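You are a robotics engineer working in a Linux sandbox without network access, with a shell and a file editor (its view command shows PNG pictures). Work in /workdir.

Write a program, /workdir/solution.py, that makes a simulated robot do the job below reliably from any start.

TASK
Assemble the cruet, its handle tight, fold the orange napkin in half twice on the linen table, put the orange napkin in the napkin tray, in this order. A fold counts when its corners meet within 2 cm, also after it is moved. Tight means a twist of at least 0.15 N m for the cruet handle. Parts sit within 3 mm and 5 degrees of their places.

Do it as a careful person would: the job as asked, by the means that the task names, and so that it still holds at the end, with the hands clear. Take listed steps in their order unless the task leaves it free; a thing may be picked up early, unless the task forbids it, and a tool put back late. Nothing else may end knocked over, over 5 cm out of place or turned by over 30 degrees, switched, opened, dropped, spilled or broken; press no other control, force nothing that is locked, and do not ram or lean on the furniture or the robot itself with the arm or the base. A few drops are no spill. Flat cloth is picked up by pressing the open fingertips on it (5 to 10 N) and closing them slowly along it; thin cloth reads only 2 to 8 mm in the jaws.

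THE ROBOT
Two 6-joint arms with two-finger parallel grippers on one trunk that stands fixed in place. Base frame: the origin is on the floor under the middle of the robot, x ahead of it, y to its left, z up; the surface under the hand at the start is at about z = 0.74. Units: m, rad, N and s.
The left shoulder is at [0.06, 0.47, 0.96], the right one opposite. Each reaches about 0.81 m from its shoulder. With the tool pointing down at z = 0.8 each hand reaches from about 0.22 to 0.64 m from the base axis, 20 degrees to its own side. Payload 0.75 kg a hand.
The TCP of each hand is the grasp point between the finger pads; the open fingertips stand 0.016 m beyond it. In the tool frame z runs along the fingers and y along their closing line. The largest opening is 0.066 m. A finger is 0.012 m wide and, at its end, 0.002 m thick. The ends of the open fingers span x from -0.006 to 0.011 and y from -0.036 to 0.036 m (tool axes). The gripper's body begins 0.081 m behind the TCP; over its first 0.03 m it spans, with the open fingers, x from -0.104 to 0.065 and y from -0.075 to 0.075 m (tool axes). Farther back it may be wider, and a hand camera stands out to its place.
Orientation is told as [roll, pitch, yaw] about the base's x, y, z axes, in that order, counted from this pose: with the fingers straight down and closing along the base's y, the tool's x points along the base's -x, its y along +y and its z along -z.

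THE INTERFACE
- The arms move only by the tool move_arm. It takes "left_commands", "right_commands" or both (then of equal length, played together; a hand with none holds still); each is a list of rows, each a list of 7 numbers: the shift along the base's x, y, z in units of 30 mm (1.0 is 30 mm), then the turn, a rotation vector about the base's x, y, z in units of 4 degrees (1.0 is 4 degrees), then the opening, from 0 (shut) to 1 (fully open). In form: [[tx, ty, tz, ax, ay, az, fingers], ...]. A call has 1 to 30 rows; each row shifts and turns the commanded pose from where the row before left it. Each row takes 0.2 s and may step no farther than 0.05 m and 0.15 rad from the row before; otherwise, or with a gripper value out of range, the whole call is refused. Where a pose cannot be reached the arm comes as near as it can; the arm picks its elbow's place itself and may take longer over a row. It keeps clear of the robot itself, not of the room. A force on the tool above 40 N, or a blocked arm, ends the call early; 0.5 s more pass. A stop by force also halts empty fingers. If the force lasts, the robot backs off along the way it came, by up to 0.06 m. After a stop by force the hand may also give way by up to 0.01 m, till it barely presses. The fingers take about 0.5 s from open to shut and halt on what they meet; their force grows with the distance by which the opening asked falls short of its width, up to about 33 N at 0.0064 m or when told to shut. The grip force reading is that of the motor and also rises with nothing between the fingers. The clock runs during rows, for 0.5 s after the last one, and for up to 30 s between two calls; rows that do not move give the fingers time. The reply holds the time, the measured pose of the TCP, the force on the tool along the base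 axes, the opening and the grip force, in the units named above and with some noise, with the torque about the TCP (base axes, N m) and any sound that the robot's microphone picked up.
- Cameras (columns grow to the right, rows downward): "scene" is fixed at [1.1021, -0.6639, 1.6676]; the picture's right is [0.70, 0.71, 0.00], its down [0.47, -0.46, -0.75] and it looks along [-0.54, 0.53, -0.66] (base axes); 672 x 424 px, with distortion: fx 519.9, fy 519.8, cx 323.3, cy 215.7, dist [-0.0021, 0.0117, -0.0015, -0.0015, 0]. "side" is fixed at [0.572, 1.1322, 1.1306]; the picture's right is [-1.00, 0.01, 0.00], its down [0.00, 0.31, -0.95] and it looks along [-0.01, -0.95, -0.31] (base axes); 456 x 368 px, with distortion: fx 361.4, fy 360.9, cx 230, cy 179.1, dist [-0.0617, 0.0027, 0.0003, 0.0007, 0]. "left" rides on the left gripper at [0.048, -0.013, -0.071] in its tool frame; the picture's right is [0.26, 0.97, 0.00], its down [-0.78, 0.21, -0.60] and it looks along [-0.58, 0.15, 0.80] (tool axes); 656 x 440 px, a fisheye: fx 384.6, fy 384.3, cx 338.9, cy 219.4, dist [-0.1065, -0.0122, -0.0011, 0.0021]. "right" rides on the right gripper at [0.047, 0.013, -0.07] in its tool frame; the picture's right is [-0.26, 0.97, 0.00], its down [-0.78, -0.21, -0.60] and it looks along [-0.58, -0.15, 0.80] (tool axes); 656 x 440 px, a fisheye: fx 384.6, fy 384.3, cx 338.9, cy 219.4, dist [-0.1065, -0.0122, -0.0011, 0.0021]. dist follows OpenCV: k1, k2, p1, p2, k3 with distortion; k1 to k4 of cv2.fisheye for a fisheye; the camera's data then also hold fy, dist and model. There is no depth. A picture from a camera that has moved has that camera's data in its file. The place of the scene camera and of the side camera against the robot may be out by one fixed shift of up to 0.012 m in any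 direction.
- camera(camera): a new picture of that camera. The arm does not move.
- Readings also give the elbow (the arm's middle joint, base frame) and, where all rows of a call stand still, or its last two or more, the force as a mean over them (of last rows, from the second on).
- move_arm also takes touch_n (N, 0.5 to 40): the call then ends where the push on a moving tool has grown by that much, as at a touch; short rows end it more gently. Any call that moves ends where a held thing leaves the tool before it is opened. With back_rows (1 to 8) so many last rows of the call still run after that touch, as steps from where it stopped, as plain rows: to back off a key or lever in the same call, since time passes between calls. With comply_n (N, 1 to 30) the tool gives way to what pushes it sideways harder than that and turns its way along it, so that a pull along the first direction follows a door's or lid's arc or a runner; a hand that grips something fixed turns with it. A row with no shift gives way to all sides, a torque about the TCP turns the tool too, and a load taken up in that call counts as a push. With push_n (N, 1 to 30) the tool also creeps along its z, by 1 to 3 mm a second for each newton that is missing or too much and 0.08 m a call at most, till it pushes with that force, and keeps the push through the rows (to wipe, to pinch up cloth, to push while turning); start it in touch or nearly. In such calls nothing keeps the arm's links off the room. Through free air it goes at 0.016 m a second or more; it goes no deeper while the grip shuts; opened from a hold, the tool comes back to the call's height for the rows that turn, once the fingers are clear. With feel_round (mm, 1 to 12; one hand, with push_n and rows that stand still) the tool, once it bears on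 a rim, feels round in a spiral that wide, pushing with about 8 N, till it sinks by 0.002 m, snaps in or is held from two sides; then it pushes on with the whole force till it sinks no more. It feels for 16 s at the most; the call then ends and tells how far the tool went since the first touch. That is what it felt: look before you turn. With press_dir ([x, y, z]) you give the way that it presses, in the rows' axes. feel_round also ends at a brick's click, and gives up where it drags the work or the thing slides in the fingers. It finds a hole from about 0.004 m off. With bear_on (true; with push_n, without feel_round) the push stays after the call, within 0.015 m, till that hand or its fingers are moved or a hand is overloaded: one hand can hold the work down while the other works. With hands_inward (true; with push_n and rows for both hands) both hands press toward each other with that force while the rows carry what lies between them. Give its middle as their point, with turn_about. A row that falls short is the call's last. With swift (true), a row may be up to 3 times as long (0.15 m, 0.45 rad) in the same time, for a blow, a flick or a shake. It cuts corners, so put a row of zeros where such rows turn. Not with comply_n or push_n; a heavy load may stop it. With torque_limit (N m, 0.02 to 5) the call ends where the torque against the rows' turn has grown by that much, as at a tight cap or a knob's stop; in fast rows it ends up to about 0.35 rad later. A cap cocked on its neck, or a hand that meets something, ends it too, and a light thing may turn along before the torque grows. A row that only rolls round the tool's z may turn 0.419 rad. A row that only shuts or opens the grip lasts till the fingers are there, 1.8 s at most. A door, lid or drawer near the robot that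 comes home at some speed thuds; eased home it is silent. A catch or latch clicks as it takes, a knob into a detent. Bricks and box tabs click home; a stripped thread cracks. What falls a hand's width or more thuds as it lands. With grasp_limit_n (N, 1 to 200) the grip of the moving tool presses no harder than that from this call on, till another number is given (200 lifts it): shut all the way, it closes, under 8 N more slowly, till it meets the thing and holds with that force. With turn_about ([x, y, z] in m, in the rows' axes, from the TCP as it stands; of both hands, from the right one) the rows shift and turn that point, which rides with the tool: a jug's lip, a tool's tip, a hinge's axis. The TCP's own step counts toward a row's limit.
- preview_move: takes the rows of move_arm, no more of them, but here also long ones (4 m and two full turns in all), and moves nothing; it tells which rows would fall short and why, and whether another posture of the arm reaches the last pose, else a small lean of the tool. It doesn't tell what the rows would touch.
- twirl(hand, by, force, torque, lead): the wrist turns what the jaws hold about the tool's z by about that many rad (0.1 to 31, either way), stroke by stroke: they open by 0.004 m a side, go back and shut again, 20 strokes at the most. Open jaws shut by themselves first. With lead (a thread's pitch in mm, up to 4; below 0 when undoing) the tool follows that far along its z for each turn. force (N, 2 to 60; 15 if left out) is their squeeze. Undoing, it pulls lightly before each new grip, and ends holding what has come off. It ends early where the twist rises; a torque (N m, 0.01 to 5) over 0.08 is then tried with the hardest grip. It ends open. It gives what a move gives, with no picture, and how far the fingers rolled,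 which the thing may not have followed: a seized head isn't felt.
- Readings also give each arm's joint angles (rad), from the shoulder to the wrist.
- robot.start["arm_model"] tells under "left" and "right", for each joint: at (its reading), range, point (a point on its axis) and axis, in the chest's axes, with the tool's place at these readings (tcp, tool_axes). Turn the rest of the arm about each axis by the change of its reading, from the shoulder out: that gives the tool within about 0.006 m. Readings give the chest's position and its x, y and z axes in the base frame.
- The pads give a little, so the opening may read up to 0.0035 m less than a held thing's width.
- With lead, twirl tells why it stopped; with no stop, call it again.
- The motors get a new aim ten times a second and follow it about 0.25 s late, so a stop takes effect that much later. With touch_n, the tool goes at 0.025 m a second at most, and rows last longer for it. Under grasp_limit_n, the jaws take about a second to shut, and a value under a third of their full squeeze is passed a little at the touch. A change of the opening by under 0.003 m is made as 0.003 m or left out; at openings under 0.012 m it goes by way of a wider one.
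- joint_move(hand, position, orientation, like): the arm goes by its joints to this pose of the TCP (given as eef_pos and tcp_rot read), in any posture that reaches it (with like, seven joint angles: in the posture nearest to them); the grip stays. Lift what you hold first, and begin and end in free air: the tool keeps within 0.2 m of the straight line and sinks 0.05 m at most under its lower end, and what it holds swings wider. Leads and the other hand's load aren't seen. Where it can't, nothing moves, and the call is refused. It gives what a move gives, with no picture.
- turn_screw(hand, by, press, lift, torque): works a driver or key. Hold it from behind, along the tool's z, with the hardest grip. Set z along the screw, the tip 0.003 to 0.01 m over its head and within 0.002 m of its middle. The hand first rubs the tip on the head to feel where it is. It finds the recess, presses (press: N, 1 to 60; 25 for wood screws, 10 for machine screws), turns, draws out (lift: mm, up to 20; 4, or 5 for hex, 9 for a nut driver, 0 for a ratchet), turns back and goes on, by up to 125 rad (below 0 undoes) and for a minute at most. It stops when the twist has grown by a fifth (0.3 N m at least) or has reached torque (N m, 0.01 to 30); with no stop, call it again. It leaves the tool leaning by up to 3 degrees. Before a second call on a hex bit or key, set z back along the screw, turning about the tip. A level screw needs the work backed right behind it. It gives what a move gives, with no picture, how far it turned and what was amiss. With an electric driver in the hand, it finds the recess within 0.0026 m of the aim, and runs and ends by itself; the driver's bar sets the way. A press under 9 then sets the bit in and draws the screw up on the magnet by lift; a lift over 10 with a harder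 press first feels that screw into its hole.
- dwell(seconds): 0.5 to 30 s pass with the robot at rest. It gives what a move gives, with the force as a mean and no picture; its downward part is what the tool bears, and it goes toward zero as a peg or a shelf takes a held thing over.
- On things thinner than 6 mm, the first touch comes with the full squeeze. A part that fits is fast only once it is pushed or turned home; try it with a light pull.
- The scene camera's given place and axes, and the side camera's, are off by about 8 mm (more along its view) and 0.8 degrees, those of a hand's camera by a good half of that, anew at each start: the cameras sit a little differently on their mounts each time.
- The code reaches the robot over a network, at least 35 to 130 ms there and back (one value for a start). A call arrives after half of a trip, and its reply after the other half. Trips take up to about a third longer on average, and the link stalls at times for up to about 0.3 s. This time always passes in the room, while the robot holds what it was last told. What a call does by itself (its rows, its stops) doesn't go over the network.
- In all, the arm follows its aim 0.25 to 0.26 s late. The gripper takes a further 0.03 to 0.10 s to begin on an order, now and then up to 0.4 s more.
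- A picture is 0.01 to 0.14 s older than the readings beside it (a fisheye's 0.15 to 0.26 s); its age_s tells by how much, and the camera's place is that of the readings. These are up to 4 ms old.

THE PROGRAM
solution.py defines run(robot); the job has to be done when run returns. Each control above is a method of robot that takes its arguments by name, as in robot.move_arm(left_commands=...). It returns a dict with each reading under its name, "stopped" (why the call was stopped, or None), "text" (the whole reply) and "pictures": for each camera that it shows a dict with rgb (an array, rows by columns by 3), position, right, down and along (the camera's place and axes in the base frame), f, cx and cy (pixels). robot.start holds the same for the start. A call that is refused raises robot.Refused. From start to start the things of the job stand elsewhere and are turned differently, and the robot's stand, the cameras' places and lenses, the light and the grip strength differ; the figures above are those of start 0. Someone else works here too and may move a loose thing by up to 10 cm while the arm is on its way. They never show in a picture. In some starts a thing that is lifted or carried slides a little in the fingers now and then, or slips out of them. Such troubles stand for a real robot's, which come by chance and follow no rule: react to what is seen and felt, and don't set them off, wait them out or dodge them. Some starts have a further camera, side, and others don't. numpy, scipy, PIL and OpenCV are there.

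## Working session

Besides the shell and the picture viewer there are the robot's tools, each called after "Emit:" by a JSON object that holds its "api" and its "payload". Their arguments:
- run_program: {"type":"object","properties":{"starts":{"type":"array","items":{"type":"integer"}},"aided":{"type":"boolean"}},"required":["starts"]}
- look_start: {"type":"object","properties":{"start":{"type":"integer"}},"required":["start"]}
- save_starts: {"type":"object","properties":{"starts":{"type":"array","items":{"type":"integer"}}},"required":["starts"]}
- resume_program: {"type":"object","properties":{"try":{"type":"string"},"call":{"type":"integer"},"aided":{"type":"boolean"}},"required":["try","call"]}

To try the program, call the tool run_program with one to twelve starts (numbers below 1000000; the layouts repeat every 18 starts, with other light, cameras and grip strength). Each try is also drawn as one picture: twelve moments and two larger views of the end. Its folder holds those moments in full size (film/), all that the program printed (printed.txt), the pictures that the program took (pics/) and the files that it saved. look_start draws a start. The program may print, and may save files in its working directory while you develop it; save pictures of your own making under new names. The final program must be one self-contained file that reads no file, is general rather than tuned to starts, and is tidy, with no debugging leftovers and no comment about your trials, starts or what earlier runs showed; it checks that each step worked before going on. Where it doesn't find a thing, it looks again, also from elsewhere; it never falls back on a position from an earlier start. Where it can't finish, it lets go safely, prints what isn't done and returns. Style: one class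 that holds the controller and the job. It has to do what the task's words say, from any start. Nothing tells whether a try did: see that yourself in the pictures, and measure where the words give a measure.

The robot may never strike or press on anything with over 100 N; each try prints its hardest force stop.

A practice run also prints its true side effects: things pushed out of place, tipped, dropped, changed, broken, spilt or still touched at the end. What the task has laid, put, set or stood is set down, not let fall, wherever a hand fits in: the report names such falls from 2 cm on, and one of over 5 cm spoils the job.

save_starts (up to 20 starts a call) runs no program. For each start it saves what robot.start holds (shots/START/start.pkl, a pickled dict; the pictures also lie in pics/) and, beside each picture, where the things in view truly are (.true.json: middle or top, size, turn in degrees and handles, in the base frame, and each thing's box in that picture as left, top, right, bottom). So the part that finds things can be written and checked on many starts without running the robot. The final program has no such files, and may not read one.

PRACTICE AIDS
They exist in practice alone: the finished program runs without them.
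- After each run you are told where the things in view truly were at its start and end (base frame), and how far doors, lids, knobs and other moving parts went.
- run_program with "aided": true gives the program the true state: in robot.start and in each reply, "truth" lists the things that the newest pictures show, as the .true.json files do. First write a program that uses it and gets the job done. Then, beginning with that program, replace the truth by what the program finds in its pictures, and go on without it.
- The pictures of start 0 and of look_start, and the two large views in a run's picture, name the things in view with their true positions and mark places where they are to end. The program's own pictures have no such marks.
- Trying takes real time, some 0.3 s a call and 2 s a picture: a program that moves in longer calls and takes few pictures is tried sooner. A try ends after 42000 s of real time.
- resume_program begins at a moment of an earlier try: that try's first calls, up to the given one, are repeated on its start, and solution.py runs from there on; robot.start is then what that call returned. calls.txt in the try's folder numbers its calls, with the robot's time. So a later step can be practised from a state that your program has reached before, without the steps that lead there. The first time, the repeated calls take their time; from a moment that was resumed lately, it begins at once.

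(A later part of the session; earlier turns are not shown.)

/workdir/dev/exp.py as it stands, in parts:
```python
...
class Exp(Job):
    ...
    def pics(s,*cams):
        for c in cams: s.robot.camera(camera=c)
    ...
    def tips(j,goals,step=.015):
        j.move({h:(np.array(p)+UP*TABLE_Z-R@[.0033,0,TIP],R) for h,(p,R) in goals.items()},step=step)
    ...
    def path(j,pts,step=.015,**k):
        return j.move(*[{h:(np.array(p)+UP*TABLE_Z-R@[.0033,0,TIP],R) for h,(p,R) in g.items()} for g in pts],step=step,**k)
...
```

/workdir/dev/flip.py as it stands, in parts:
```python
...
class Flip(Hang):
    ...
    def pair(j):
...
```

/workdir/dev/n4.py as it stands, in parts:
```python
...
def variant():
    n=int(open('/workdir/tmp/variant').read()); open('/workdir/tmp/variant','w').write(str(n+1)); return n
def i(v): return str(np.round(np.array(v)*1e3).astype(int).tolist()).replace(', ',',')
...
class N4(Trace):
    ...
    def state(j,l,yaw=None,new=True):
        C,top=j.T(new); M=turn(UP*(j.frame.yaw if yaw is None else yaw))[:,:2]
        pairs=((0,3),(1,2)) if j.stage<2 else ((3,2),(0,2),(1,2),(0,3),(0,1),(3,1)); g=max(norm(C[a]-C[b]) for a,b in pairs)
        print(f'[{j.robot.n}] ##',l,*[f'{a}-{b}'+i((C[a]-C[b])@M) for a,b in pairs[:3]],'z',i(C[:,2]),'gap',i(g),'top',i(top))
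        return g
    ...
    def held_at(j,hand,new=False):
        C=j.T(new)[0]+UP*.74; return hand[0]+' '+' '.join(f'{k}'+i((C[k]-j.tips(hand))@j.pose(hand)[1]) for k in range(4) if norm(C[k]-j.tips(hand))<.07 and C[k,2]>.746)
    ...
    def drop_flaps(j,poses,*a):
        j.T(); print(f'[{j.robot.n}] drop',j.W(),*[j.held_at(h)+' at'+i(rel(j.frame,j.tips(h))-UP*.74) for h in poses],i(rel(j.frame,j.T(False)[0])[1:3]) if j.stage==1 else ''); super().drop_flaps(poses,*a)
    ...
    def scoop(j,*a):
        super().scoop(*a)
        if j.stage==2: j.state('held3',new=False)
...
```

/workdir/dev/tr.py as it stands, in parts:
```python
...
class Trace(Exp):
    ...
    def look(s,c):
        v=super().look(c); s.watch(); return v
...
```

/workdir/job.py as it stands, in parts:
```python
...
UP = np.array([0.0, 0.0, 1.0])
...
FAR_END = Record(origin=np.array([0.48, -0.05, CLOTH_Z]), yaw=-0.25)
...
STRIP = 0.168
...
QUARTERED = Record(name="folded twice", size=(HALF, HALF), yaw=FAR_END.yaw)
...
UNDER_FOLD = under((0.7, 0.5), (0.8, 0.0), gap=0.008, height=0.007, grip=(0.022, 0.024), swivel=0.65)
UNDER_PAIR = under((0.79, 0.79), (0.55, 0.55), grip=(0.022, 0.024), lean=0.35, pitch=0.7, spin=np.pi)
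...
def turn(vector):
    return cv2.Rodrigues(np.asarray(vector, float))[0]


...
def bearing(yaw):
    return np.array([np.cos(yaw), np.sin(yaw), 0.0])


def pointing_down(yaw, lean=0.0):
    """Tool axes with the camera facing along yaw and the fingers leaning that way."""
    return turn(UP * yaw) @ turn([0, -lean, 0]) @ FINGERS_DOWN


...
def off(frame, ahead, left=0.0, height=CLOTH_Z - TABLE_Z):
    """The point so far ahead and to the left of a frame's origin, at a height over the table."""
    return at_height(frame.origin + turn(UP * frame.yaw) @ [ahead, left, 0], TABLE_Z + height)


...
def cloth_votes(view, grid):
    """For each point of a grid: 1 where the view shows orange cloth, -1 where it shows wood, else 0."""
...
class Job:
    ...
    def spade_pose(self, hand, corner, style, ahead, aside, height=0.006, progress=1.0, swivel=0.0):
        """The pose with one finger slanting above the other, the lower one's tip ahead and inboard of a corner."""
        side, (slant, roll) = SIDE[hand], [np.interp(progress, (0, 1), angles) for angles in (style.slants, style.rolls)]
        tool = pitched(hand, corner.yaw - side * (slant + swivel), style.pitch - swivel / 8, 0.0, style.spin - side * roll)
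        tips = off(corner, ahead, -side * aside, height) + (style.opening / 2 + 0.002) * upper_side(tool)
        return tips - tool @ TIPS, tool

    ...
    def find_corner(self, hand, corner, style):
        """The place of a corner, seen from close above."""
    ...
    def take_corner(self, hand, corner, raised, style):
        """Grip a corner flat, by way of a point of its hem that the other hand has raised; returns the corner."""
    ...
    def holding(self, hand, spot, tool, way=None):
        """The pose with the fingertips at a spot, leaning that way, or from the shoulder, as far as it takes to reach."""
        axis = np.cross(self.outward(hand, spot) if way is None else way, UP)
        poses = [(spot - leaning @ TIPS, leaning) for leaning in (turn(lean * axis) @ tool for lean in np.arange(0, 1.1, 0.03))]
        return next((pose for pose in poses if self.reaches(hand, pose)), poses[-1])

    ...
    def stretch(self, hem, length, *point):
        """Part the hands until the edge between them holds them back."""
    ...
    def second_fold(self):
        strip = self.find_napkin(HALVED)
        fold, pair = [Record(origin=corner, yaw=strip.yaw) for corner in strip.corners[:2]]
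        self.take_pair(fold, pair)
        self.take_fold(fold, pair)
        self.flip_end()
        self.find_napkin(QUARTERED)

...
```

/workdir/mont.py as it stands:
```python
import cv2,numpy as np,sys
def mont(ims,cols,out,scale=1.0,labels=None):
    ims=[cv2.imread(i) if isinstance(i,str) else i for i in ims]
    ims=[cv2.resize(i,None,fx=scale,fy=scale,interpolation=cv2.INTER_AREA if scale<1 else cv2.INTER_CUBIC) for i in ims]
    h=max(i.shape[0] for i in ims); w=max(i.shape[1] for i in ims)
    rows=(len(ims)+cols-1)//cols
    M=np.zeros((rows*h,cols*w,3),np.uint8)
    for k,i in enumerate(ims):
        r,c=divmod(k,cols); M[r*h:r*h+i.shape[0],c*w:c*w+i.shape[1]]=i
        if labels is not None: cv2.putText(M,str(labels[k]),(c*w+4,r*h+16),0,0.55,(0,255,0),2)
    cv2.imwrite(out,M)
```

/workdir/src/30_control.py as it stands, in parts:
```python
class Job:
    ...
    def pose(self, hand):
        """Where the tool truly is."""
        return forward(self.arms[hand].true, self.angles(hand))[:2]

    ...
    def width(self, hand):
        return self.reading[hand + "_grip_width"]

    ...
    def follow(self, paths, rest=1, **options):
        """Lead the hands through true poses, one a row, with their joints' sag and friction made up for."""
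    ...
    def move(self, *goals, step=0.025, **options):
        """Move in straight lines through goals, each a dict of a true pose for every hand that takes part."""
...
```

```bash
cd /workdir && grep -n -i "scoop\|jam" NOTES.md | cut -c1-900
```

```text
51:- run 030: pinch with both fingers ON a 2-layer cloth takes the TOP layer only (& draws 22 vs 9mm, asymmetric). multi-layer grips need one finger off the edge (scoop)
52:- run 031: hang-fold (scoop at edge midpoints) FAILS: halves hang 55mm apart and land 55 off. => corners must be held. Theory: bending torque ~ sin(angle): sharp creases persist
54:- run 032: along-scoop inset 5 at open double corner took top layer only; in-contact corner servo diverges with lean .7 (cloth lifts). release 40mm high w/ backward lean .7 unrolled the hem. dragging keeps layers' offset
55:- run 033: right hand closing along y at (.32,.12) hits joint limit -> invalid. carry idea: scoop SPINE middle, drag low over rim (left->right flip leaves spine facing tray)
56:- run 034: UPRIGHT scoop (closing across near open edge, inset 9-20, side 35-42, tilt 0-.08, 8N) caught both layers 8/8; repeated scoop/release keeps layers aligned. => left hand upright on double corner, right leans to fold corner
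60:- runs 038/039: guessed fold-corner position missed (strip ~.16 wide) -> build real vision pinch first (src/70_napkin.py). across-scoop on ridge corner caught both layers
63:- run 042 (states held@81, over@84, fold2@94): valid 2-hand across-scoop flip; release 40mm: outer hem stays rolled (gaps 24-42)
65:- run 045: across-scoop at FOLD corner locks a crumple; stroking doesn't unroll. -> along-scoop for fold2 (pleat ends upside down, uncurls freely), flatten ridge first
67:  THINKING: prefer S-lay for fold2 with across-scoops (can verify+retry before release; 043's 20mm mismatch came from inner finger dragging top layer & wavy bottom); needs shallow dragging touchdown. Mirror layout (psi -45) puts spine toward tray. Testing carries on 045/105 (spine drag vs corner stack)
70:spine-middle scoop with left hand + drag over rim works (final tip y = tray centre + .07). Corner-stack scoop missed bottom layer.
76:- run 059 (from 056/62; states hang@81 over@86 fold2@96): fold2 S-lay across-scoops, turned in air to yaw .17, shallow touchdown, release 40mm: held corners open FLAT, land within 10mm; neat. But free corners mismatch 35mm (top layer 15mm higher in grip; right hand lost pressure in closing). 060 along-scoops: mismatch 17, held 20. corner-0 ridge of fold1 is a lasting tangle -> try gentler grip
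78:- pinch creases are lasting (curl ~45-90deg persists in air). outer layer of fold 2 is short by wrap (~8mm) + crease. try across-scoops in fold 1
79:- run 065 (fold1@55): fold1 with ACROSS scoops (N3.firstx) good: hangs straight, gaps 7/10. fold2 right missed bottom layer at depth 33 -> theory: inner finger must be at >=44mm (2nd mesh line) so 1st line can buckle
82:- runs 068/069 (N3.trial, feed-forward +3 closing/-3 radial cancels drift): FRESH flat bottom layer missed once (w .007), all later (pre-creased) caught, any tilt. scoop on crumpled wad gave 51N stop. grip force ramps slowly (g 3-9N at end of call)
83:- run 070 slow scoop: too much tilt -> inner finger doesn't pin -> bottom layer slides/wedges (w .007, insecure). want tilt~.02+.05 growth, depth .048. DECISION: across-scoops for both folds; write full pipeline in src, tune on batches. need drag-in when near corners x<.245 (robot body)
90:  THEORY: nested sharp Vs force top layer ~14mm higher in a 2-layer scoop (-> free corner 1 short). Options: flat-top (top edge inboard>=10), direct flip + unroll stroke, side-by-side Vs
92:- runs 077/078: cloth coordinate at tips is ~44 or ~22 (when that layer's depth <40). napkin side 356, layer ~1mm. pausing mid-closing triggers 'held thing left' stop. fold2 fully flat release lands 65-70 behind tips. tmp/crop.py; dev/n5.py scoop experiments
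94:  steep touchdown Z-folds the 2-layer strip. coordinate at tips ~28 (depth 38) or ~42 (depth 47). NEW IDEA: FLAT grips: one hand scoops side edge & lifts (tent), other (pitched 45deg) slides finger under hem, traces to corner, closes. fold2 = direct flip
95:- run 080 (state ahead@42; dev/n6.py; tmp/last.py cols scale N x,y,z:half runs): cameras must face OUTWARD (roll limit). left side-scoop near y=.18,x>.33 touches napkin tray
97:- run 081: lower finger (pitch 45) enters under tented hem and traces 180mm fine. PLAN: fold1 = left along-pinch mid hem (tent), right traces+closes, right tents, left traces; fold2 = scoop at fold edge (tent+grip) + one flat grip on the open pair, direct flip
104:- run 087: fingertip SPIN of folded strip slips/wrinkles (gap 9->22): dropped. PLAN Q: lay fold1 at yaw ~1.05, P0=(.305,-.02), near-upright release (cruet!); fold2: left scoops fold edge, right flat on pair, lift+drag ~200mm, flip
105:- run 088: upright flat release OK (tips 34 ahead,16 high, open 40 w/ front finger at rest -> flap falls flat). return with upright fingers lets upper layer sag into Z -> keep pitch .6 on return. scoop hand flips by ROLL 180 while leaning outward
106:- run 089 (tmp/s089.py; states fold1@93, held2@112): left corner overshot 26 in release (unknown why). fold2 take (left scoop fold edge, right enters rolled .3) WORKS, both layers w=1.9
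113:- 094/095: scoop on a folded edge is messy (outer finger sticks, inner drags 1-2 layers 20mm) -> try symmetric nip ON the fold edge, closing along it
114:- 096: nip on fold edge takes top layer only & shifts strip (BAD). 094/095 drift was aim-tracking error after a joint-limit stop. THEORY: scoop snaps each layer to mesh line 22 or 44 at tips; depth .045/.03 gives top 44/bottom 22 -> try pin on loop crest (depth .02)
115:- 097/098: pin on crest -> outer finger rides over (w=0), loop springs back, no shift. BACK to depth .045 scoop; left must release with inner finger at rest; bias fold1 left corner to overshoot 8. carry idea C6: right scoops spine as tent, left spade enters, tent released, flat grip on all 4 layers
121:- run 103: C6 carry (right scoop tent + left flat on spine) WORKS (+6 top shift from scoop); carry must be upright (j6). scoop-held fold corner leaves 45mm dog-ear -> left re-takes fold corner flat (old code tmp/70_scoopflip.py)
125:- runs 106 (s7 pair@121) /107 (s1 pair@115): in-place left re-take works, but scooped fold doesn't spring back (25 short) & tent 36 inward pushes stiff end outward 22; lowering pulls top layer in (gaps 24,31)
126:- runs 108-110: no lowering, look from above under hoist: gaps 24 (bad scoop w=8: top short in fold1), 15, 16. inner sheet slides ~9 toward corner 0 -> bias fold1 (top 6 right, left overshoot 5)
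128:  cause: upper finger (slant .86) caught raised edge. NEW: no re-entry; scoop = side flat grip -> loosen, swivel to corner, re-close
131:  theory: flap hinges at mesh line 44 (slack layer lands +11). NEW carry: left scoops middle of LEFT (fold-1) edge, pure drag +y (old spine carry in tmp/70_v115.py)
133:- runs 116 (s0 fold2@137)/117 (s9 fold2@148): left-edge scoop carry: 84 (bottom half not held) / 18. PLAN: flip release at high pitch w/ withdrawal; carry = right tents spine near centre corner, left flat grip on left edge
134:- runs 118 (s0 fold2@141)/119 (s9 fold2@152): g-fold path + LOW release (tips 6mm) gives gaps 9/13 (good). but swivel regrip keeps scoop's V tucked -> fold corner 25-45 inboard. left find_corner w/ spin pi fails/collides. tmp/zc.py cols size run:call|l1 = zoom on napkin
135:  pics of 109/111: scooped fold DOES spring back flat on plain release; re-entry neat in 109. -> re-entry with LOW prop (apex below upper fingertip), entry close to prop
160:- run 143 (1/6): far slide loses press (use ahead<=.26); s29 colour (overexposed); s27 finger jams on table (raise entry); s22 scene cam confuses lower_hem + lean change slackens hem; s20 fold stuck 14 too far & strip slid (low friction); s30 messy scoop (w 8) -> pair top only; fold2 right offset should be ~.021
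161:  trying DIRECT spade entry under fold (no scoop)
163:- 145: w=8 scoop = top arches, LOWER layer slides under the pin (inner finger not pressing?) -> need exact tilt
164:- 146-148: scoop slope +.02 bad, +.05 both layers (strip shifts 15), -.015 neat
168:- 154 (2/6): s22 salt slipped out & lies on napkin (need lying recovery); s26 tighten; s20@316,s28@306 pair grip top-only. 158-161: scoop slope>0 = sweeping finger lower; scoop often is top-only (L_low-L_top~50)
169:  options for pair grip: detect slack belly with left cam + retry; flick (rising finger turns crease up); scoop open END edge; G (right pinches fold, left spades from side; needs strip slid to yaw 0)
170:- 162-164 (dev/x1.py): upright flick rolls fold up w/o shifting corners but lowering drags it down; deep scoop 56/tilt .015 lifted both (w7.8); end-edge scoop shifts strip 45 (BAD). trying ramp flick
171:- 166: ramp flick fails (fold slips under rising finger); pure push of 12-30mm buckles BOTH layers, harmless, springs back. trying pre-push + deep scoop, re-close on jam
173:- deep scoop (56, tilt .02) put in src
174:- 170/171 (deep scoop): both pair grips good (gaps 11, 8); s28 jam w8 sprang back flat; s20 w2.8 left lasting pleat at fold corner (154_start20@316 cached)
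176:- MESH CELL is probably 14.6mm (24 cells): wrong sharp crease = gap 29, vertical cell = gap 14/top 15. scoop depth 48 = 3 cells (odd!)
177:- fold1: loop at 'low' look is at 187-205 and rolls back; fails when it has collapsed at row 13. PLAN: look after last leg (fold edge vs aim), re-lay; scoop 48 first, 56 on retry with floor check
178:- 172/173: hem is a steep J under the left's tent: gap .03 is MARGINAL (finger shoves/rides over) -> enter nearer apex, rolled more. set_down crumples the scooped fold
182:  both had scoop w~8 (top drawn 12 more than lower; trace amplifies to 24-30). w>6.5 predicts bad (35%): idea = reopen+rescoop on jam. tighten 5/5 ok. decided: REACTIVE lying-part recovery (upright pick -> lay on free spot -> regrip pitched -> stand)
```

```bash
cd /workdir && cat > dev/x3.py <<'E'
from n4 import *
class X(N4):
    tries=((.048,(0,.03)),)*4
    def take_pair(j, fold, pair):
        j.frame=fold; j.state('before')
        for depth,tilts in j.tries:
            fold.origin = j.find_corner("left", fold, UNDER_PAIR)
            j.scoop("left", off(fold, 0.017, -depth), fold.yaw, tilts)
            j.pics('left','right'); j.state('scooped')
            if j.width('left')<.0065: break
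            place,tool=j.pose('left')
            j.drop_flaps({'left':(place+.003*UP,tool)},bearing(fold.yaw+np.pi/2),.06)
            j.pics('left','right'); j.state('reopened')
        top, tool = off(fold, 0.023, -0.016 - depth, 0.058), turn(-0.8 * bearing(fold.yaw)) @ pointing_down(fold.yaw)
        j.move({"left": j.holding("left", top, tool)}, step=0.015)
        A=np.arange(0,.16,.002); v=cloth_votes(j.look('left'),np.array([[off(fold,x,-a,.005) for a in A] for x in (.005,.015,.025,.04)]))
        print(j.robot.n,'## foot',i([A[r>0].min(initial=1) for r in v])); j.state('tent')
        pair.origin = j.take_corner("right", pair, top - 0.02 * bearing(fold.yaw), UNDER_FOLD).origin
        j.pics('left','right'); j.state('gripped')
    def flip_end(j): j.stretch(FAR_END, STRIP, -0.17, 0.09, 0.2, 0.42); j.pics('left','right'); print(j.robot.n,'## span',i(j.span),j.held_at('right'))
    def find_napkin(j,s): return s is QUARTERED or super().find_napkin(s)
E
cat > solution.py <<'E'
import sys; sys.path[:0]=['/workdir/dev']
from x3 import *
def run(robot):
    j=X(robot,('178_start30','178_start27')[variant()%2]+'/fold1'); j.stage=1; j.second_fold()
E
echo 0 > tmp/variant; cat dev/tr.py | head -70
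```

```text
"""Exp with a trace of the job's steps (out.txt) and of true movements of things"""
from exp import *
import job,traceback,time
FULL=dict(column='cruet column',handle='cruet handle',mustard='mustard pot',oregano='oregano pot',pepper='pepper pot',salt='salt pot',stand='cruet stand')
def mm(v): return '('+' '.join(f'{x*1000:.1f}' for x in v)+')'
def short(x):
    if isinstance(x,(bool,np.bool_,str,int)) or x is None: return str(x)[:70]
    if isinstance(x,(float,np.floating)): return f'{x:.3f}'
    if isinstance(x,np.ndarray) and x.shape==(3,): return mm(x)
    if isinstance(x,Record) and hasattr(x,'support'): return f'fit{mm(x.place)} s{x.support:.2f} n{x.count} c{getattr(x,"colour",0):.2f}'
    return ''
class Trace(Exp):
    last={}; depth=0
    def rel(s,n):
        a,b=s.robot.true(FULL[n]),s.robot.true(FULL['stand'])
        if not(a and b): return ''
        f=lambda t:at_height(t['centre'],t['foot_top_z'][0])
        return f"true{mm(f(a)-f(b)-turn(UP*np.radians(b['yaw']+90))@PARTS[n].seat)} tilt{a['tilt']}"
    def watch(s):
        for t in s.robot.truth or []:
            if 'centre' in t and 'bread' not in t['name']:
                c=np.array(t['centre']); o=s.last.get(t['name'])
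                if o is None or norm(c-o[0])>.012 or abs(t.get('tilt',0)-o[1])>4:
                    if o is not None and (t['name'] not in s.busy or abs(t.get('tilt',0)-o[1])>4): print(f'  !! [{s.robot.n}]',t['name'],mm(o[0]),'->',mm(c),t.get('yaw'),'tilt',t.get('tilt'))
                    s.last[t['name']]=c,t.get('tilt',0)
    busy=()
    def play(s,*a,**k):
        r=super().play(*a,**k)
        extra=[x for x in s.reading['text'].split('\n') if not x.startswith(('left_','right_','chest','t:','left joints allow','right joints allow','stop'))]
        if r or extra: print(f'  ** [{s.robot.n}]',(r or '')[:110],*extra)
        s.watch(); return r
    def look(s,c):
        v=super().look(c); s.watch(); return v
    def search_part(s,*a):
        s.lastfit=super().search_part(*a); return s.lastfit
def traced(name,extra=None,save=False):
    def f(s,*a,**k):
        n0=s.robot.n
        if save: s.save(f'{name}{n0}')
        if name=='insert': s.busy=(FULL[a[0]],)
        r=getattr(super(Trace,s),name)(*a,**k)
        if name=='sits': s.busy=()
        print(f'[{n0}-{s.robot.n}]',name,*filter(None,map(short,a)),'->',short(r),extra(s,*a) if extra else ''); return r
    setattr(Trace,name,f)
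traced('pick',lambda s,n:f'w{s.width("right")} {short(s.lastfit)}'); traced('insert',lambda s,n:mm(s.held_pose()[0]-s.seat(n))); traced('put_back'); traced('wiggle'); traced('take_stock')
traced('sight_held',lambda s,v,n:f'held{mm(s.held[0])} pitch{np.degrees(s.held[1][0,2]):.1f} seen{mm(s.held_pose()[0]-s.seat(n))} {s.rel(n)}')
traced('sits',lambda s,n:f'seen{mm(s.places[n]-s.seat(n))} {s.rel(n)}')
traced('is_down'); traced('turn_handle',lambda s,*a:f'w{s.width("right")}'); traced('tighten',lambda s:(s.look('right') and 0,s.rel('handle'),[(t['centre'],t['yaw']) for t in map(s.robot.true,('cruet handle','cruet stand')) if t]),save=True)
traced('fit_part',save=True)
```

Emit:
{"api": "resume_program", "payload": {"try": "178_start30", "call": 359, "aided": true}}

```text
start 30: the program crashed; ended at 635 s after 50 calls; force stops 0; side effects: none; picture: runs/179_start30/film.png
truly, at the start (base frame, m): salt pot middle [0.355, -0.272, 0.775], turned -90.0 degrees; pepper pot middle [0.355, -0.342, 0.775], turned -90.0 degrees; oregano pot middle [0.433, -0.45, 0.775], turned -90.0 degrees; mustard pot middle [0.352, -0.418, 0.775], turned -90.0 degrees; cruet column middle [0.5, -0.45, 0.771], turned -90.0 degrees; cruet handle middle [0.55, -0.42, 0.764], turned -90.0 degrees; orange napkin middle [0.491, -0.001, 0.741], its own corners [[0.323, 0.186, 0.741], [0.307, -0.169, 0.741], [0.658, -0.184, 0.741], [0.674, 0.162, 0.741]], 98% lying open; linen table top [0.545, -0.02, 0.74], turned -90.0 degrees; napkin tray top [0.445, 0.32, 0.745], turned -90.0 degrees; cruet tray middle [0.445, -0.36, 0.746], turned -90.0 degrees; cruet stand middle [0.489, -0.324, 0.783], turned -90.0 degrees
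truly, at the end (base frame, m): salt pot middle [0.525, -0.355, 0.787], turned -151.0 degrees; pepper pot middle [0.525, -0.289, 0.787], turned -123.0 degrees; oregano pot middle [0.459, -0.289, 0.787], turned -105.0 degrees; mustard pot middle [0.459, -0.355, 0.787], turned -66.0 degrees; cruet column middle [0.492, -0.322, 0.783], turned -102.0 degrees; cruet handle middle [0.492, -0.322, 0.831], turned -50.0 degrees; orange napkin middle [0.501, -0.066, 0.743], its own corners [[0.308, -0.054, 0.741], [0.617, -0.222, 0.741], [0.615, -0.223, 0.741], [0.309, -0.055, 0.741]], 47% lying open; linen table top [0.545, -0.02, 0.74], turned -90.0 degrees; napkin tray top [0.445, 0.32, 0.745], turned -90.0 degrees; napkin tray middle [0.445, 0.32, 0.755], turned -90.0 degrees; cruet tray middle [0.446, -0.359, 0.746], turned -90.0 degrees; cruet stand middle [0.492, -0.322, 0.783], turned -90.0 degrees
Traceback (most recent call last):
  File "solution.py", line 4, in run
    j=X(robot,('178_start30','178_start27')[variant()%2]+'/fold1'); j.stage=1; j.second_fold()
                                                                               ~~~~~~~~~~~~~^^
  File "/workdir/job.py", line 1573, in second_fold
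    self.take_pair(fold, pair)
    ~~~~~~~~~~~~~~^^^^^^^^^^^^
  File "/workdir/dev/x3.py", line 8, in take_pair
    j.scoop("left", off(fold, 0.017, -depth), fold.yaw, tilts)
    ~~~~~~~^^^^^^^^^^^^^^^^^^^^^^^^^^^^^^^^^^^^^^^^^^^^^^^^^^^
  File "/workdir/dev/n4.py", line 82, in scoop
    super().scoop(*a)
    ~~~~~~~~~~~~~^^^^
  File "/workdir/job.py", line 1313, in scoop
    self.pinch(hand, poses, openings, 0.003 * bearing(yaw - np.pi / 2))
    ~~~~~~~~~~^^^^^^^^^^^^^^^^^^^^^^^^^^^^^^^^^^^^^^^^^^^^^^^^^^^^^^^^^
  File "/workdir/job.py", line 1297, in pinch
    self.check_unmoved([hand])
    ~~~~~~~~~~~~~~~~~~^^^^^^^^
  File "/workdir/dev/n4.py", line 52, in check_unmoved
    try: super().check_unmoved(hands)
         ~~~~~~~~~~~~~~~~~~~~~^^^^^^^
  File "/workdir/job.py", line 1253, in check_unmoved
    raise Missed("the napkin has been moved")
job.Missed: the napkin has been moved
```

Emit:
{"api": "resume_program", "payload": {"try": "178_start27", "call": 301, "aided": true}}

```text
start 27: the program ran to its end; ended at 585 s after 73 calls; force stops 0; side effects: dinner napkin is still touched; picture: runs/180_start27/film.png
truly, at the start (base frame, m): salt pot middle [0.355, -0.272, 0.775], turned -90.0 degrees; pepper pot middle [0.355, -0.342, 0.775], turned -90.0 degrees; oregano pot middle [0.433, -0.45, 0.775], turned -90.0 degrees; mustard pot middle [0.352, -0.418, 0.775], turned -90.0 degrees; cruet column middle [0.5, -0.45, 0.771], turned -90.0 degrees; cruet handle middle [0.55, -0.42, 0.764], turned -90.0 degrees; orange napkin middle [0.502, -0.036, 0.741], its own corners [[0.314, 0.132, 0.741], [0.338, -0.223, 0.741], [0.688, -0.199, 0.741], [0.666, 0.147, 0.741]], 97% lying open; linen table top [0.545, -0.02, 0.74], turned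 -90.0 degrees; napkin tray top [0.445, 0.32, 0.745], turned -90.0 degrees; cruet tray middle [0.445, -0.36, 0.746], turned -90.0 degrees; cruet stand middle [0.489, -0.324, 0.783], turned -90.0 degrees
truly, at the end (base frame, m): salt pot middle [0.518, -0.363, 0.787], turned -154.0 degrees; pepper pot middle [0.523, -0.298, 0.787], turned -115.0 degrees; oregano pot middle [0.457, -0.292, 0.787], turned -109.0 degrees; mustard pot middle [0.451, -0.358, 0.787], turned -69.0 degrees; cruet column middle [0.487, -0.328, 0.783], turned -101.0 degrees; cruet handle middle [0.487, -0.328, 0.831], turned -55.0 degrees; orange napkin middle [0.395, -0.005, 0.775], its own corners [[0.292, -0.069, 0.865], [0.519, -0.117, 0.742], [0.535, -0.115, 0.741], [0.289, -0.078, 0.858]], 36% lying open; linen table top [0.545, -0.02, 0.74], turned -90.0 degrees; napkin tray top [0.445, 0.32, 0.745], turned -90.0 degrees; napkin tray middle [0.445, 0.32, 0.755], turned -90.0 degrees; cruet stand middle [0.487, -0.328, 0.783], turned -95.0 degrees; cruet tray middle [0.446, -0.36, 0.746], turned -90.0 degrees
```

```bash
cd /workdir && for r in 179 180; do grep "##\|shut\|unmoved\|\*\*\|FAIL" runs/$r*/out.txt | cut -c1-150; echo; done; cat tmp/pick.py
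```

```text
[366] ## before 0-3[4,-6] 1-2[1,0] z [1,1,1,1] gap 7 top 5
[371] unmoved 0.008 0.99
[375] shut w[76,402] l 
[379] ## scooped 0-3[1,-3] 1-2[1,0] z [1,1,1,1] gap 3 top 19
[385] ## reopened 0-3[1,-3] 1-2[1,0] z [1,1,1,1] gap 3 top 19
[390] unmoved 0.047 0.95
[394] shut w[70,402] l 
[398] ## scooped 0-3[0,1] 1-2[2,1] z [1,1,1,1] gap 2 top 31
[404] ## reopened 0-3[-1,1] 1-2[2,1] z [1,1,1,1] gap 2 top 30
[409] unmoved 0.131 0.85

[308] ## before 0-3[-5,-3] 1-2[-7,-6] z [2,1,1,1] gap 9 top 14
[313] unmoved 0.008 0.99
[317] shut w[85,403] l 
[321] ## scooped 0-3[-6,1] 1-2[-7,-5] z [1,1,1,1] gap 9 top 16
[327] ## reopened 0-3[-7,0] 1-2[-8,-6] z [1,1,1,1] gap 10 top 17
[332] unmoved 0.040 0.96
[336] shut w[22,403] l 
[340] ## scooped 0-3[-7,1] 1-2[-7,-3] z [1,1,1,1] gap 8 top 31
342 ## foot [80,88,92,108]
[343] ## tent 0-3[-7,1] 1-2[-8,-2] z [1,1,1,1] gap 8 top 74
[350] shut w[22,22] r 0[-6,5,-40] 3[5,2,-30]
[354] ## gripped 0-3[-14,2] 1-2[-7,-5] z [37,1,1,32] gap 15 top 74
[369] shut w[63,19] l 
374 ## span 117 r 0[-8,0,-33] 3[4,1,-30]

import sys,glob,cv2,os; sys.path[:0]=['/workdir','/workdir/dev']
from mont import mont; from rec import *
# usage: pick.py cols scale run:call[cam letter],.. (latest picture at or before the call)
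ims=[]; L=[]
for a in sys.argv[3:]:
    r,cs=a.split(':'); d=glob.glob('/workdir/runs/'+r+'*')[0]; S=shots(d)
    for c in cs.split(','):
        n=int(c.rstrip('lrs')); k=c.lstrip('0123456789'); s=[s for s in S if s['n']<=n and s['cam'].startswith(k)][-1]
        ims.append(cv2.resize(s['pic']['rgb'][...,::-1].copy(),(656,440))); L.append(f"{r} {s['n']} {s['cam']}")
mont(ims,int(sys.argv[1]),'/workdir/tmp/m.png',float(sys.argv[2]),L)
```

```bash
cd /workdir && rm -f tmp/m.png; python3 tmp/pick.py 4 0.6 179:377l,378r,383l,384r,396l,397r,402l,403r 180:319l,320r,325l,326r,338l,339r,342l,353r
```

```text
(no output)
```

View /workdir/tmp/m.png

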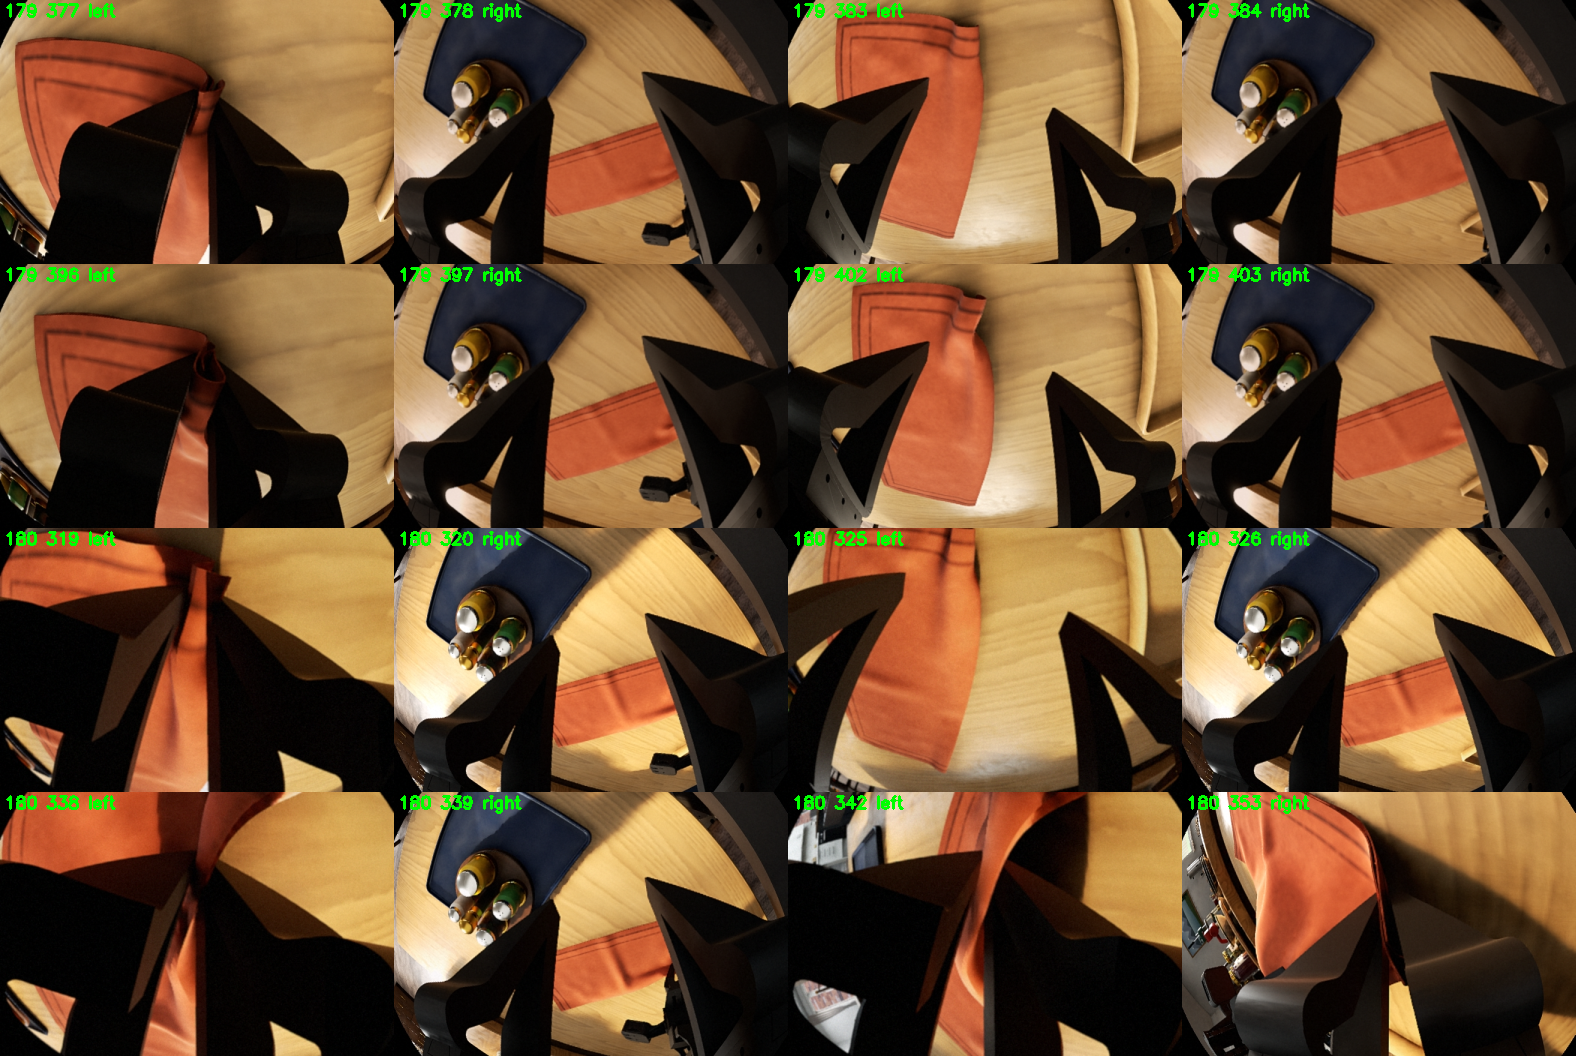

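```bash
cd /workdir
cat dev/x1.py; cat tmp/cr.py tmp/zc.py
```

```text
from n4 import *
class X(N4):
    def rep(j,l):
        j.pics('left'); print(j.robot.n,l,j.W(),i(rel(j.F,j.tips('left'))-UP*.74),*[i(c) for c in rel(j.F,j.T(False)[0])[[0,3]]])
    def start(j):
        j.stage=1; strip = j.find_napkin(HALVED)
        j.F, j.P = [Record(origin=corner, yaw=strip.yaw) for corner in strip.corners[:2]]
        j.F.origin=j.find_corner('left',j.F,UNDER_PAIR); print(*[i(c) for c in rel(j.F,j.T(False)[0])[[0,3]]])
    def check_unmoved(j,h): pass
    def check_hold(j,h): pass
    def shut(j,*a): Trace.shut(j,*a)
    def sc(self, spot, yaw, t0,t1,w=.062,n=9):
        hand='left'; openings = np.linspace(w, 0, n)
        poses = [self.tips_at(hand, off(Record(origin=spot, yaw=yaw), 0, opening / 2, 0.01), turn(-tilt * bearing(yaw)) @ pointing_down(yaw))
                 for opening, tilt in zip(openings, np.linspace(t0,t1, n))]
        self.pinch(hand, poses, openings, 0.003 * bearing(yaw - np.pi / 2))
    def up(j,l,a=.02,s=-.07,h=.05,lean=.55):
        f=j.F; j.down=j.pose('left'); j.move({"left": j.holding("left", off(f,a,s,h), turn(-lean * bearing(f.yaw)) @ j.down[1])}, step=0.015); j.rep(l)
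    def back(j):
        f=j.F; poses = {"left": j.holding("left", off(f, 0.015, -0.055, 0.03), j.pose("left")[1])}
        j.move(poses,step=.01); Trace.drop_flaps(j,poses, bearing(f.yaw + np.pi / 2), 0.05)
    def flick(j,path,tilt=.12,w=.05,a=.017):
        f=j.F; h='left'; tool=turn(-tilt*bearing(f.yaw))@pointing_down(f.yaw); y=tool[:,1]
        P=lambda s,z,w=w:j.tips_at(h,off(f,a,-s/1e3,z/1e3+.008)-w/2*y,tool)
        j.arms[h].opening=w; j.move({h:P(-10,40)}); j.move({h:P(-10,5)},step=.02)
        p0=P(-10,0); j.press(h,p0); dz=j.tips(h)[2]-(p0[0]+tool@TIPS)[2]
        Q=lambda *a:(P(*a)[0]+dz*UP,tool)
        for leg in path: j.move(*[{h:Q(*p)} for p in leg],step=.005); j.rep(str(leg[-1]))
        op=np.linspace(w,0,7); j.shut(h,[Q(*path[-1][-1],o) for o in op],op)
    def ramp(j,path,w=.05,a=.022,close=False):
        f=j.F; h='left'
        def P(s,z,t,w=w):
            tool=turn(-t*bearing(f.yaw))@pointing_down(f.yaw); return off(f,a,-s/1e3,z/1e3+.008)-(w/2+.002)*tool[:,1]-tool@TIPS,tool
        t0=path[0][0][2]; j.arms[h].opening=w; j.move({h:P(-15,40,t0)}); j.move({h:P(-15,5,t0)},step=.02)
        p0=P(-15,0,t0); j.press(h,p0); dz=j.tips(h)[2]-(p0[0]+p0[1]@TIPS)[2]
        Q=lambda *a:(P(*a)[0]+dz*UP,P(*a)[1]); print('dz',i(dz))
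        for leg in path: j.move(*[{h:Q(*p)} for p in leg],step=.005); j.rep(str(leg[-1]))
        op=np.linspace(w,0,7)
        if close: j.shut(h,[Q(*path[-1][-1],o) for o in op],op)
        else: j.move({h:Q(-20,4,.78)},{h:Q(-20,40,.78)},step=.01)
    def deep(j,depth,t0,t1,w=.062,a=.017,again=True):
        f=j.F; h='left'
        def P(s,o,t):
            tool=turn(-t*bearing(f.yaw))@pointing_down(f.yaw); return off(f,a,-s,.009)-o/2*tool[:,1]-tool@TIPS,tool
        n=max(int((depth-w+.012)/.007)+1,1)
        K=[(s,w,t) for s,t in zip(np.linspace(-.012,depth-w,n+1),np.linspace(t0,t1,n+1))][:-1]+[(depth-o,o,t1) for o in np.linspace(w,0,9)]
        j.pinch(h,[P(*k) for k in K],[k[1] for k in K],0.003*bearing(f.yaw-np.pi/2)); w0=j.W()
        for _ in range(2):
            if again and j.width(h)>.005: j.set_opening([h],.014,rows=2); j.set_opening([h],0,rows=4); w0+=j.W()
        L=.177-depth; H=.05; j.up(f'{depth} {t0} {t1} {w0}',a+.01,-(.177-np.sqrt((L-.004)**2-H*H)),H)
        poses = {"left": j.holding("left", off(f, a+.005, -depth-.005, 0.025), j.pose("left")[1])}
        j.move(poses,step=.01); Trace.drop_flaps(j,poses, bearing(f.yaw + np.pi / 2), 0.05)
        j.F.origin=j.find_corner('left',j.F,UNDER_PAIR)
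import sys,glob,cv2; sys.path[:0]=['/workdir/dev']
from rec import *; from mont import mont
# cr.py n scale cam x0,y0,x1,y1 run.. : crops of the last n pictures of a camera
ims=[];L=[]; n=int(sys.argv[1]); x0,y0,x1,y1=map(int,sys.argv[4].split(','))
for r in sys.argv[5:]:
    for s in [s for s in shots(glob.glob('/workdir/runs/'+r+'*')[0]) if s['cam'][0] in sys.argv[3]][-n:]:
        ims.append(s['pic']['rgb'][y0:y1,x0:x1,::-1].copy()); L.append(f"{r} {s['n']}")
import os
mont(ims,int(os.environ.get("C",n)),'/workdir/tmp/m.png',float(sys.argv[2]),L)
import sys,glob,cv2; sys.path[:0]=['/workdir','/workdir/dev']
import numpy as np
from mont import mont; from rec import *
# usage: zc.py cols size run:call,call ... -> crops round the orange patch
ims=[]; L=[]; Z=int(sys.argv[2])
for a in sys.argv[3:]:
    r,cs=a.split(':'); d=glob.glob('/workdir/runs/'+r+'*')[0]; A=shots(d); S={s['n']:s for s in A}
    for c in cs.split(','):
        s=S[int(c)] if c[0].isdigit() else [x for x in A if x['cam'][0]==c[0]][-int(c[1:] or 1)]
        im=s['pic']['rgb']; h=cv2.cvtColor(cv2.GaussianBlur(im,(0,0),1.5),cv2.COLOR_RGB2HSV); m=((h[...,0]<12)&(h[...,0]>1)&(h[...,1]>125)&(h[...,2]>110)).astype(np.uint8)
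        n,l,st,_=cv2.connectedComponentsWithStats(cv2.morphologyEx(m,cv2.MORPH_OPEN,np.ones((5,5))))
        x,y,w,hh=st[1+st[1:,4].argmax(),:4] if n>1 else (0,0,im.shape[1],im.shape[0]); R=int(max(w,hh)*.62)+8
        ims.append(cv2.resize(cv2.getRectSubPix(im[...,::-1].copy(),(2*R,2*R),(float(x+w/2),float(y+hh/2))),(Z,Z),interpolation=cv2.INTER_CUBIC)); L.append(f"{r} {s['n']} {s['cam'][0]}")
mont(ims,int(sys.argv[1]),'/workdir/tmp/m.png',1.,L)
```

```bash
cd /workdir && grep -n -A12 "^def pitched\|^def upper_side\|^def viewpoint" src/20_geom.py | grep -v "^[0-9]*-$" | head -30; cat >> dev/x3.py <<'E'
class Y(X):
    """scoop in slow motion"""
    def check_unmoved(j,h): pass
    def begin(j):
        j.stage=1; strip=j.find_napkin(HALVED); j.F,j.P=[Record(origin=c,yaw=strip.yaw) for c in strip.corners[:2]]
        j.F.origin=j.find_corner('left',j.F,UNDER_PAIR); j.state('before')
    def watcher(j):
        j.arms['right'].opening=.06
        j.move({'right':j.spade_pose('right',j.P,UNDER_FOLD,-.02,.03,.08,0)},{'right':j.spade_pose('right',j.P,UNDER_FOLD,-.022,.05,.012,0)})
    def shut(j,hand,poses,openings):
        if len(poses)<9: return super().shut(hand,poses,openings)
        j.watcher(); j.taken[hand]=poses[-1]
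        for p,o in zip(poses,openings):
            j.follow({hand:[p]},rest=0,openings=[o]); j.pics('left','right'); t=j.pose(hand)[1]; w=j.width(hand)
            print(j.robot.n,'##',j.W(),'pin',i(10*rel(j.F,j.tips(hand)-t[:,1]*w/2-UP*.74)),'tilt',i(-t[2,1]),j.reading['left_wrist_force'])
E
cat > solution.py <<'E'
import sys; sys.path[:0]=['/workdir/dev']
from x3 import *
def run(robot):
    j=Y(robot,('178_start30','178_start27')[variant()%2]+'/fold1'); j.begin(); f=j.F
    j.scoop("left", off(f, 0.017, -.048), f.yaw, (0,.03))
    for h,s,l in ((.02,-.05,.3),(.058,-.064,.8)):
        j.move({"left": j.holding("left", off(f,.023,s,h), turn(-l * bearing(f.yaw)) @ pointing_down(f.yaw))}, step=0.015); j.pics('left','right')
E
echo 0 > tmp/variant
```

```text
34:def pitched(hand, yaw, pitch, lean=0.0, spin=0.0):
35-    """Tool axes that close along yaw, with the fingers pitched that way and leaning toward the other hand.
37-    The camera faces the other hand too, unless the tool is spun about the fingers."""
38-    return turn(-pitch * bearing(yaw + np.pi / 2)) @ pointing_down(yaw - SIDE[hand] * np.pi / 2, lean) @ turn(spin * UP)
41:def upper_side(tool):
42-    """The way from the lower finger to the upper one."""
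43-    return tool[:, 1] * np.sign(tool[2, 1])
46-def off(frame, ahead, left=0.0, height=CLOTH_Z - TABLE_Z):
47-    """The point so far ahead and to the left of a frame's origin, at a height over the table."""
48-    return at_height(frame.origin + turn(UP * frame.yaw) @ [ahead, left, 0], TABLE_Z + height)
51:def viewpoint(target, height, yaw, back):
52-    """A tool pose at a height over the table from which the hand's camera sees a target."""
53-    return at_height(target - back * bearing(yaw), TABLE_Z + height), pointing_down(yaw)
56-def forward(chain, angles):
57-    """TCP, tool axes, joint axes and joint points at these joint angles."""
58-    spin, shift, axes, points = np.eye(3), np.zeros(3), [], []
59-    for axis, point, angle in zip(chain.axes, chain.points, angles - chain.rest):
60-        axes.append(spin @ axis)
61-        points.append(spin @ point + shift)
62-        step = turn(axis * angle)
63-        shift, spin = shift + spin @ (point - step @ point), spin @ step
```

Emit:
{"api": "resume_program", "payload": {"try": "178_start30", "call": 359, "aided": true}}

```text
start 30: the program ran to its end; ended at 615 s after 47 calls; force stops 0; side effects: dinner napkin is still touched; picture: runs/181_start30/film.png
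truly, at the start (base frame, m): salt pot middle [0.355, -0.272, 0.775], turned -90.0 degrees; pepper pot middle [0.355, -0.342, 0.775], turned -90.0 degrees; oregano pot middle [0.433, -0.45, 0.775], turned -90.0 degrees; mustard pot middle [0.352, -0.418, 0.775], turned -90.0 degrees; cruet column middle [0.5, -0.45, 0.771], turned -90.0 degrees; cruet handle middle [0.55, -0.42, 0.764], turned -90.0 degrees; orange napkin middle [0.491, -0.001, 0.741], its own corners [[0.323, 0.186, 0.741], [0.307, -0.169, 0.741], [0.658, -0.184, 0.741], [0.674, 0.162, 0.741]], 98% lying open; linen table top [0.545, -0.02, 0.74], turned -90.0 degrees; napkin tray top [0.445, 0.32, 0.745], turned -90.0 degrees; cruet tray middle [0.445, -0.36, 0.746], turned -90.0 degrees; cruet stand middle [0.489, -0.324, 0.783], turned -90.0 degrees
truly, at the end (base frame, m): salt pot middle [0.525, -0.355, 0.787], turned -151.0 degrees; pepper pot middle [0.525, -0.289, 0.787], turned -123.0 degrees; oregano pot middle [0.459, -0.289, 0.787], turned -105.0 degrees; mustard pot middle [0.459, -0.355, 0.787], turned -66.0 degrees; cruet column middle [0.492, -0.322, 0.783], turned -102.0 degrees; cruet handle middle [0.492, -0.322, 0.831], turned -50.0 degrees; orange napkin middle [0.5, -0.061, 0.751], its own corners [[0.311, -0.037, 0.741], [0.616, -0.216, 0.741], [0.615, -0.217, 0.741], [0.311, -0.035, 0.741]], 45% lying open; linen table top [0.545, -0.02, 0.74], turned -90.0 degrees; napkin tray top [0.445, 0.32, 0.745], turned -90.0 degrees; napkin tray middle [0.445, 0.32, 0.755], turned -90.0 degrees; cruet stand middle [0.492, -0.322, 0.783], turned -90.0 degrees; cruet tray middle [0.446, -0.359, 0.746], turned -90.0 degrees
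```

```bash
cd /workdir && grep "##\|\*\*" runs/181*/out.txt | cut -c1-120; rm -f tmp/m.png; C=4 python3 tmp/cr.py 11 1 l 150,40,550,260 181; cp tmp/m.png tmp/a.png; C=4 python3 tmp/cr.py 11 .61 r 0,0,656,330 181; python3 -c "
import cv2,numpy as np
a,b=cv2.imread('tmp/a.png'),cv2.imread('tmp/m.png'); w=min(a.shape[1],b.shape[1]); cv2.imwrite('tmp/m.png',np.vstack([a[:,:w],b[:,:w]]))"
```

```text
[368] ## before 0-3[4,-6] 1-2[1,0] z [1,1,1,1] gap 7 top 5
376 ## w[658,602] pin [191,-511,21] tilt 1 [3.5, -1.2, 6.7]
379 ## w[556,602] pin [183,-495,20] tilt 5 [-7.4, 8.9, 4.8]
382 ## w[476,602] pin [194,-500,21] tilt 8 [-4.4, 7.3, 5.7]
385 ## w[396,602] pin [185,-497,19] tilt 15 [-2.1, 5.8, 5.1]
388 ## w[296,602] pin [174,-505,19] tilt 13 [-7.2, 9.9, 4.2]
391 ## w[224,602] pin [183,-502,22] tilt 24 [-7.2, 9.6, 6.1]
394 ## w[160,602] pin [177,-508,19] tilt 24 [-7.8, 9.7, 5.7]
397 ## w[98,602] pin [182,-501,20] tilt 29 [-7.5, 10.3, 6.2]
400 ## w[32,602] pin [185,-514,20] tilt 33 [-7.5, 10.6, 5.7]
```

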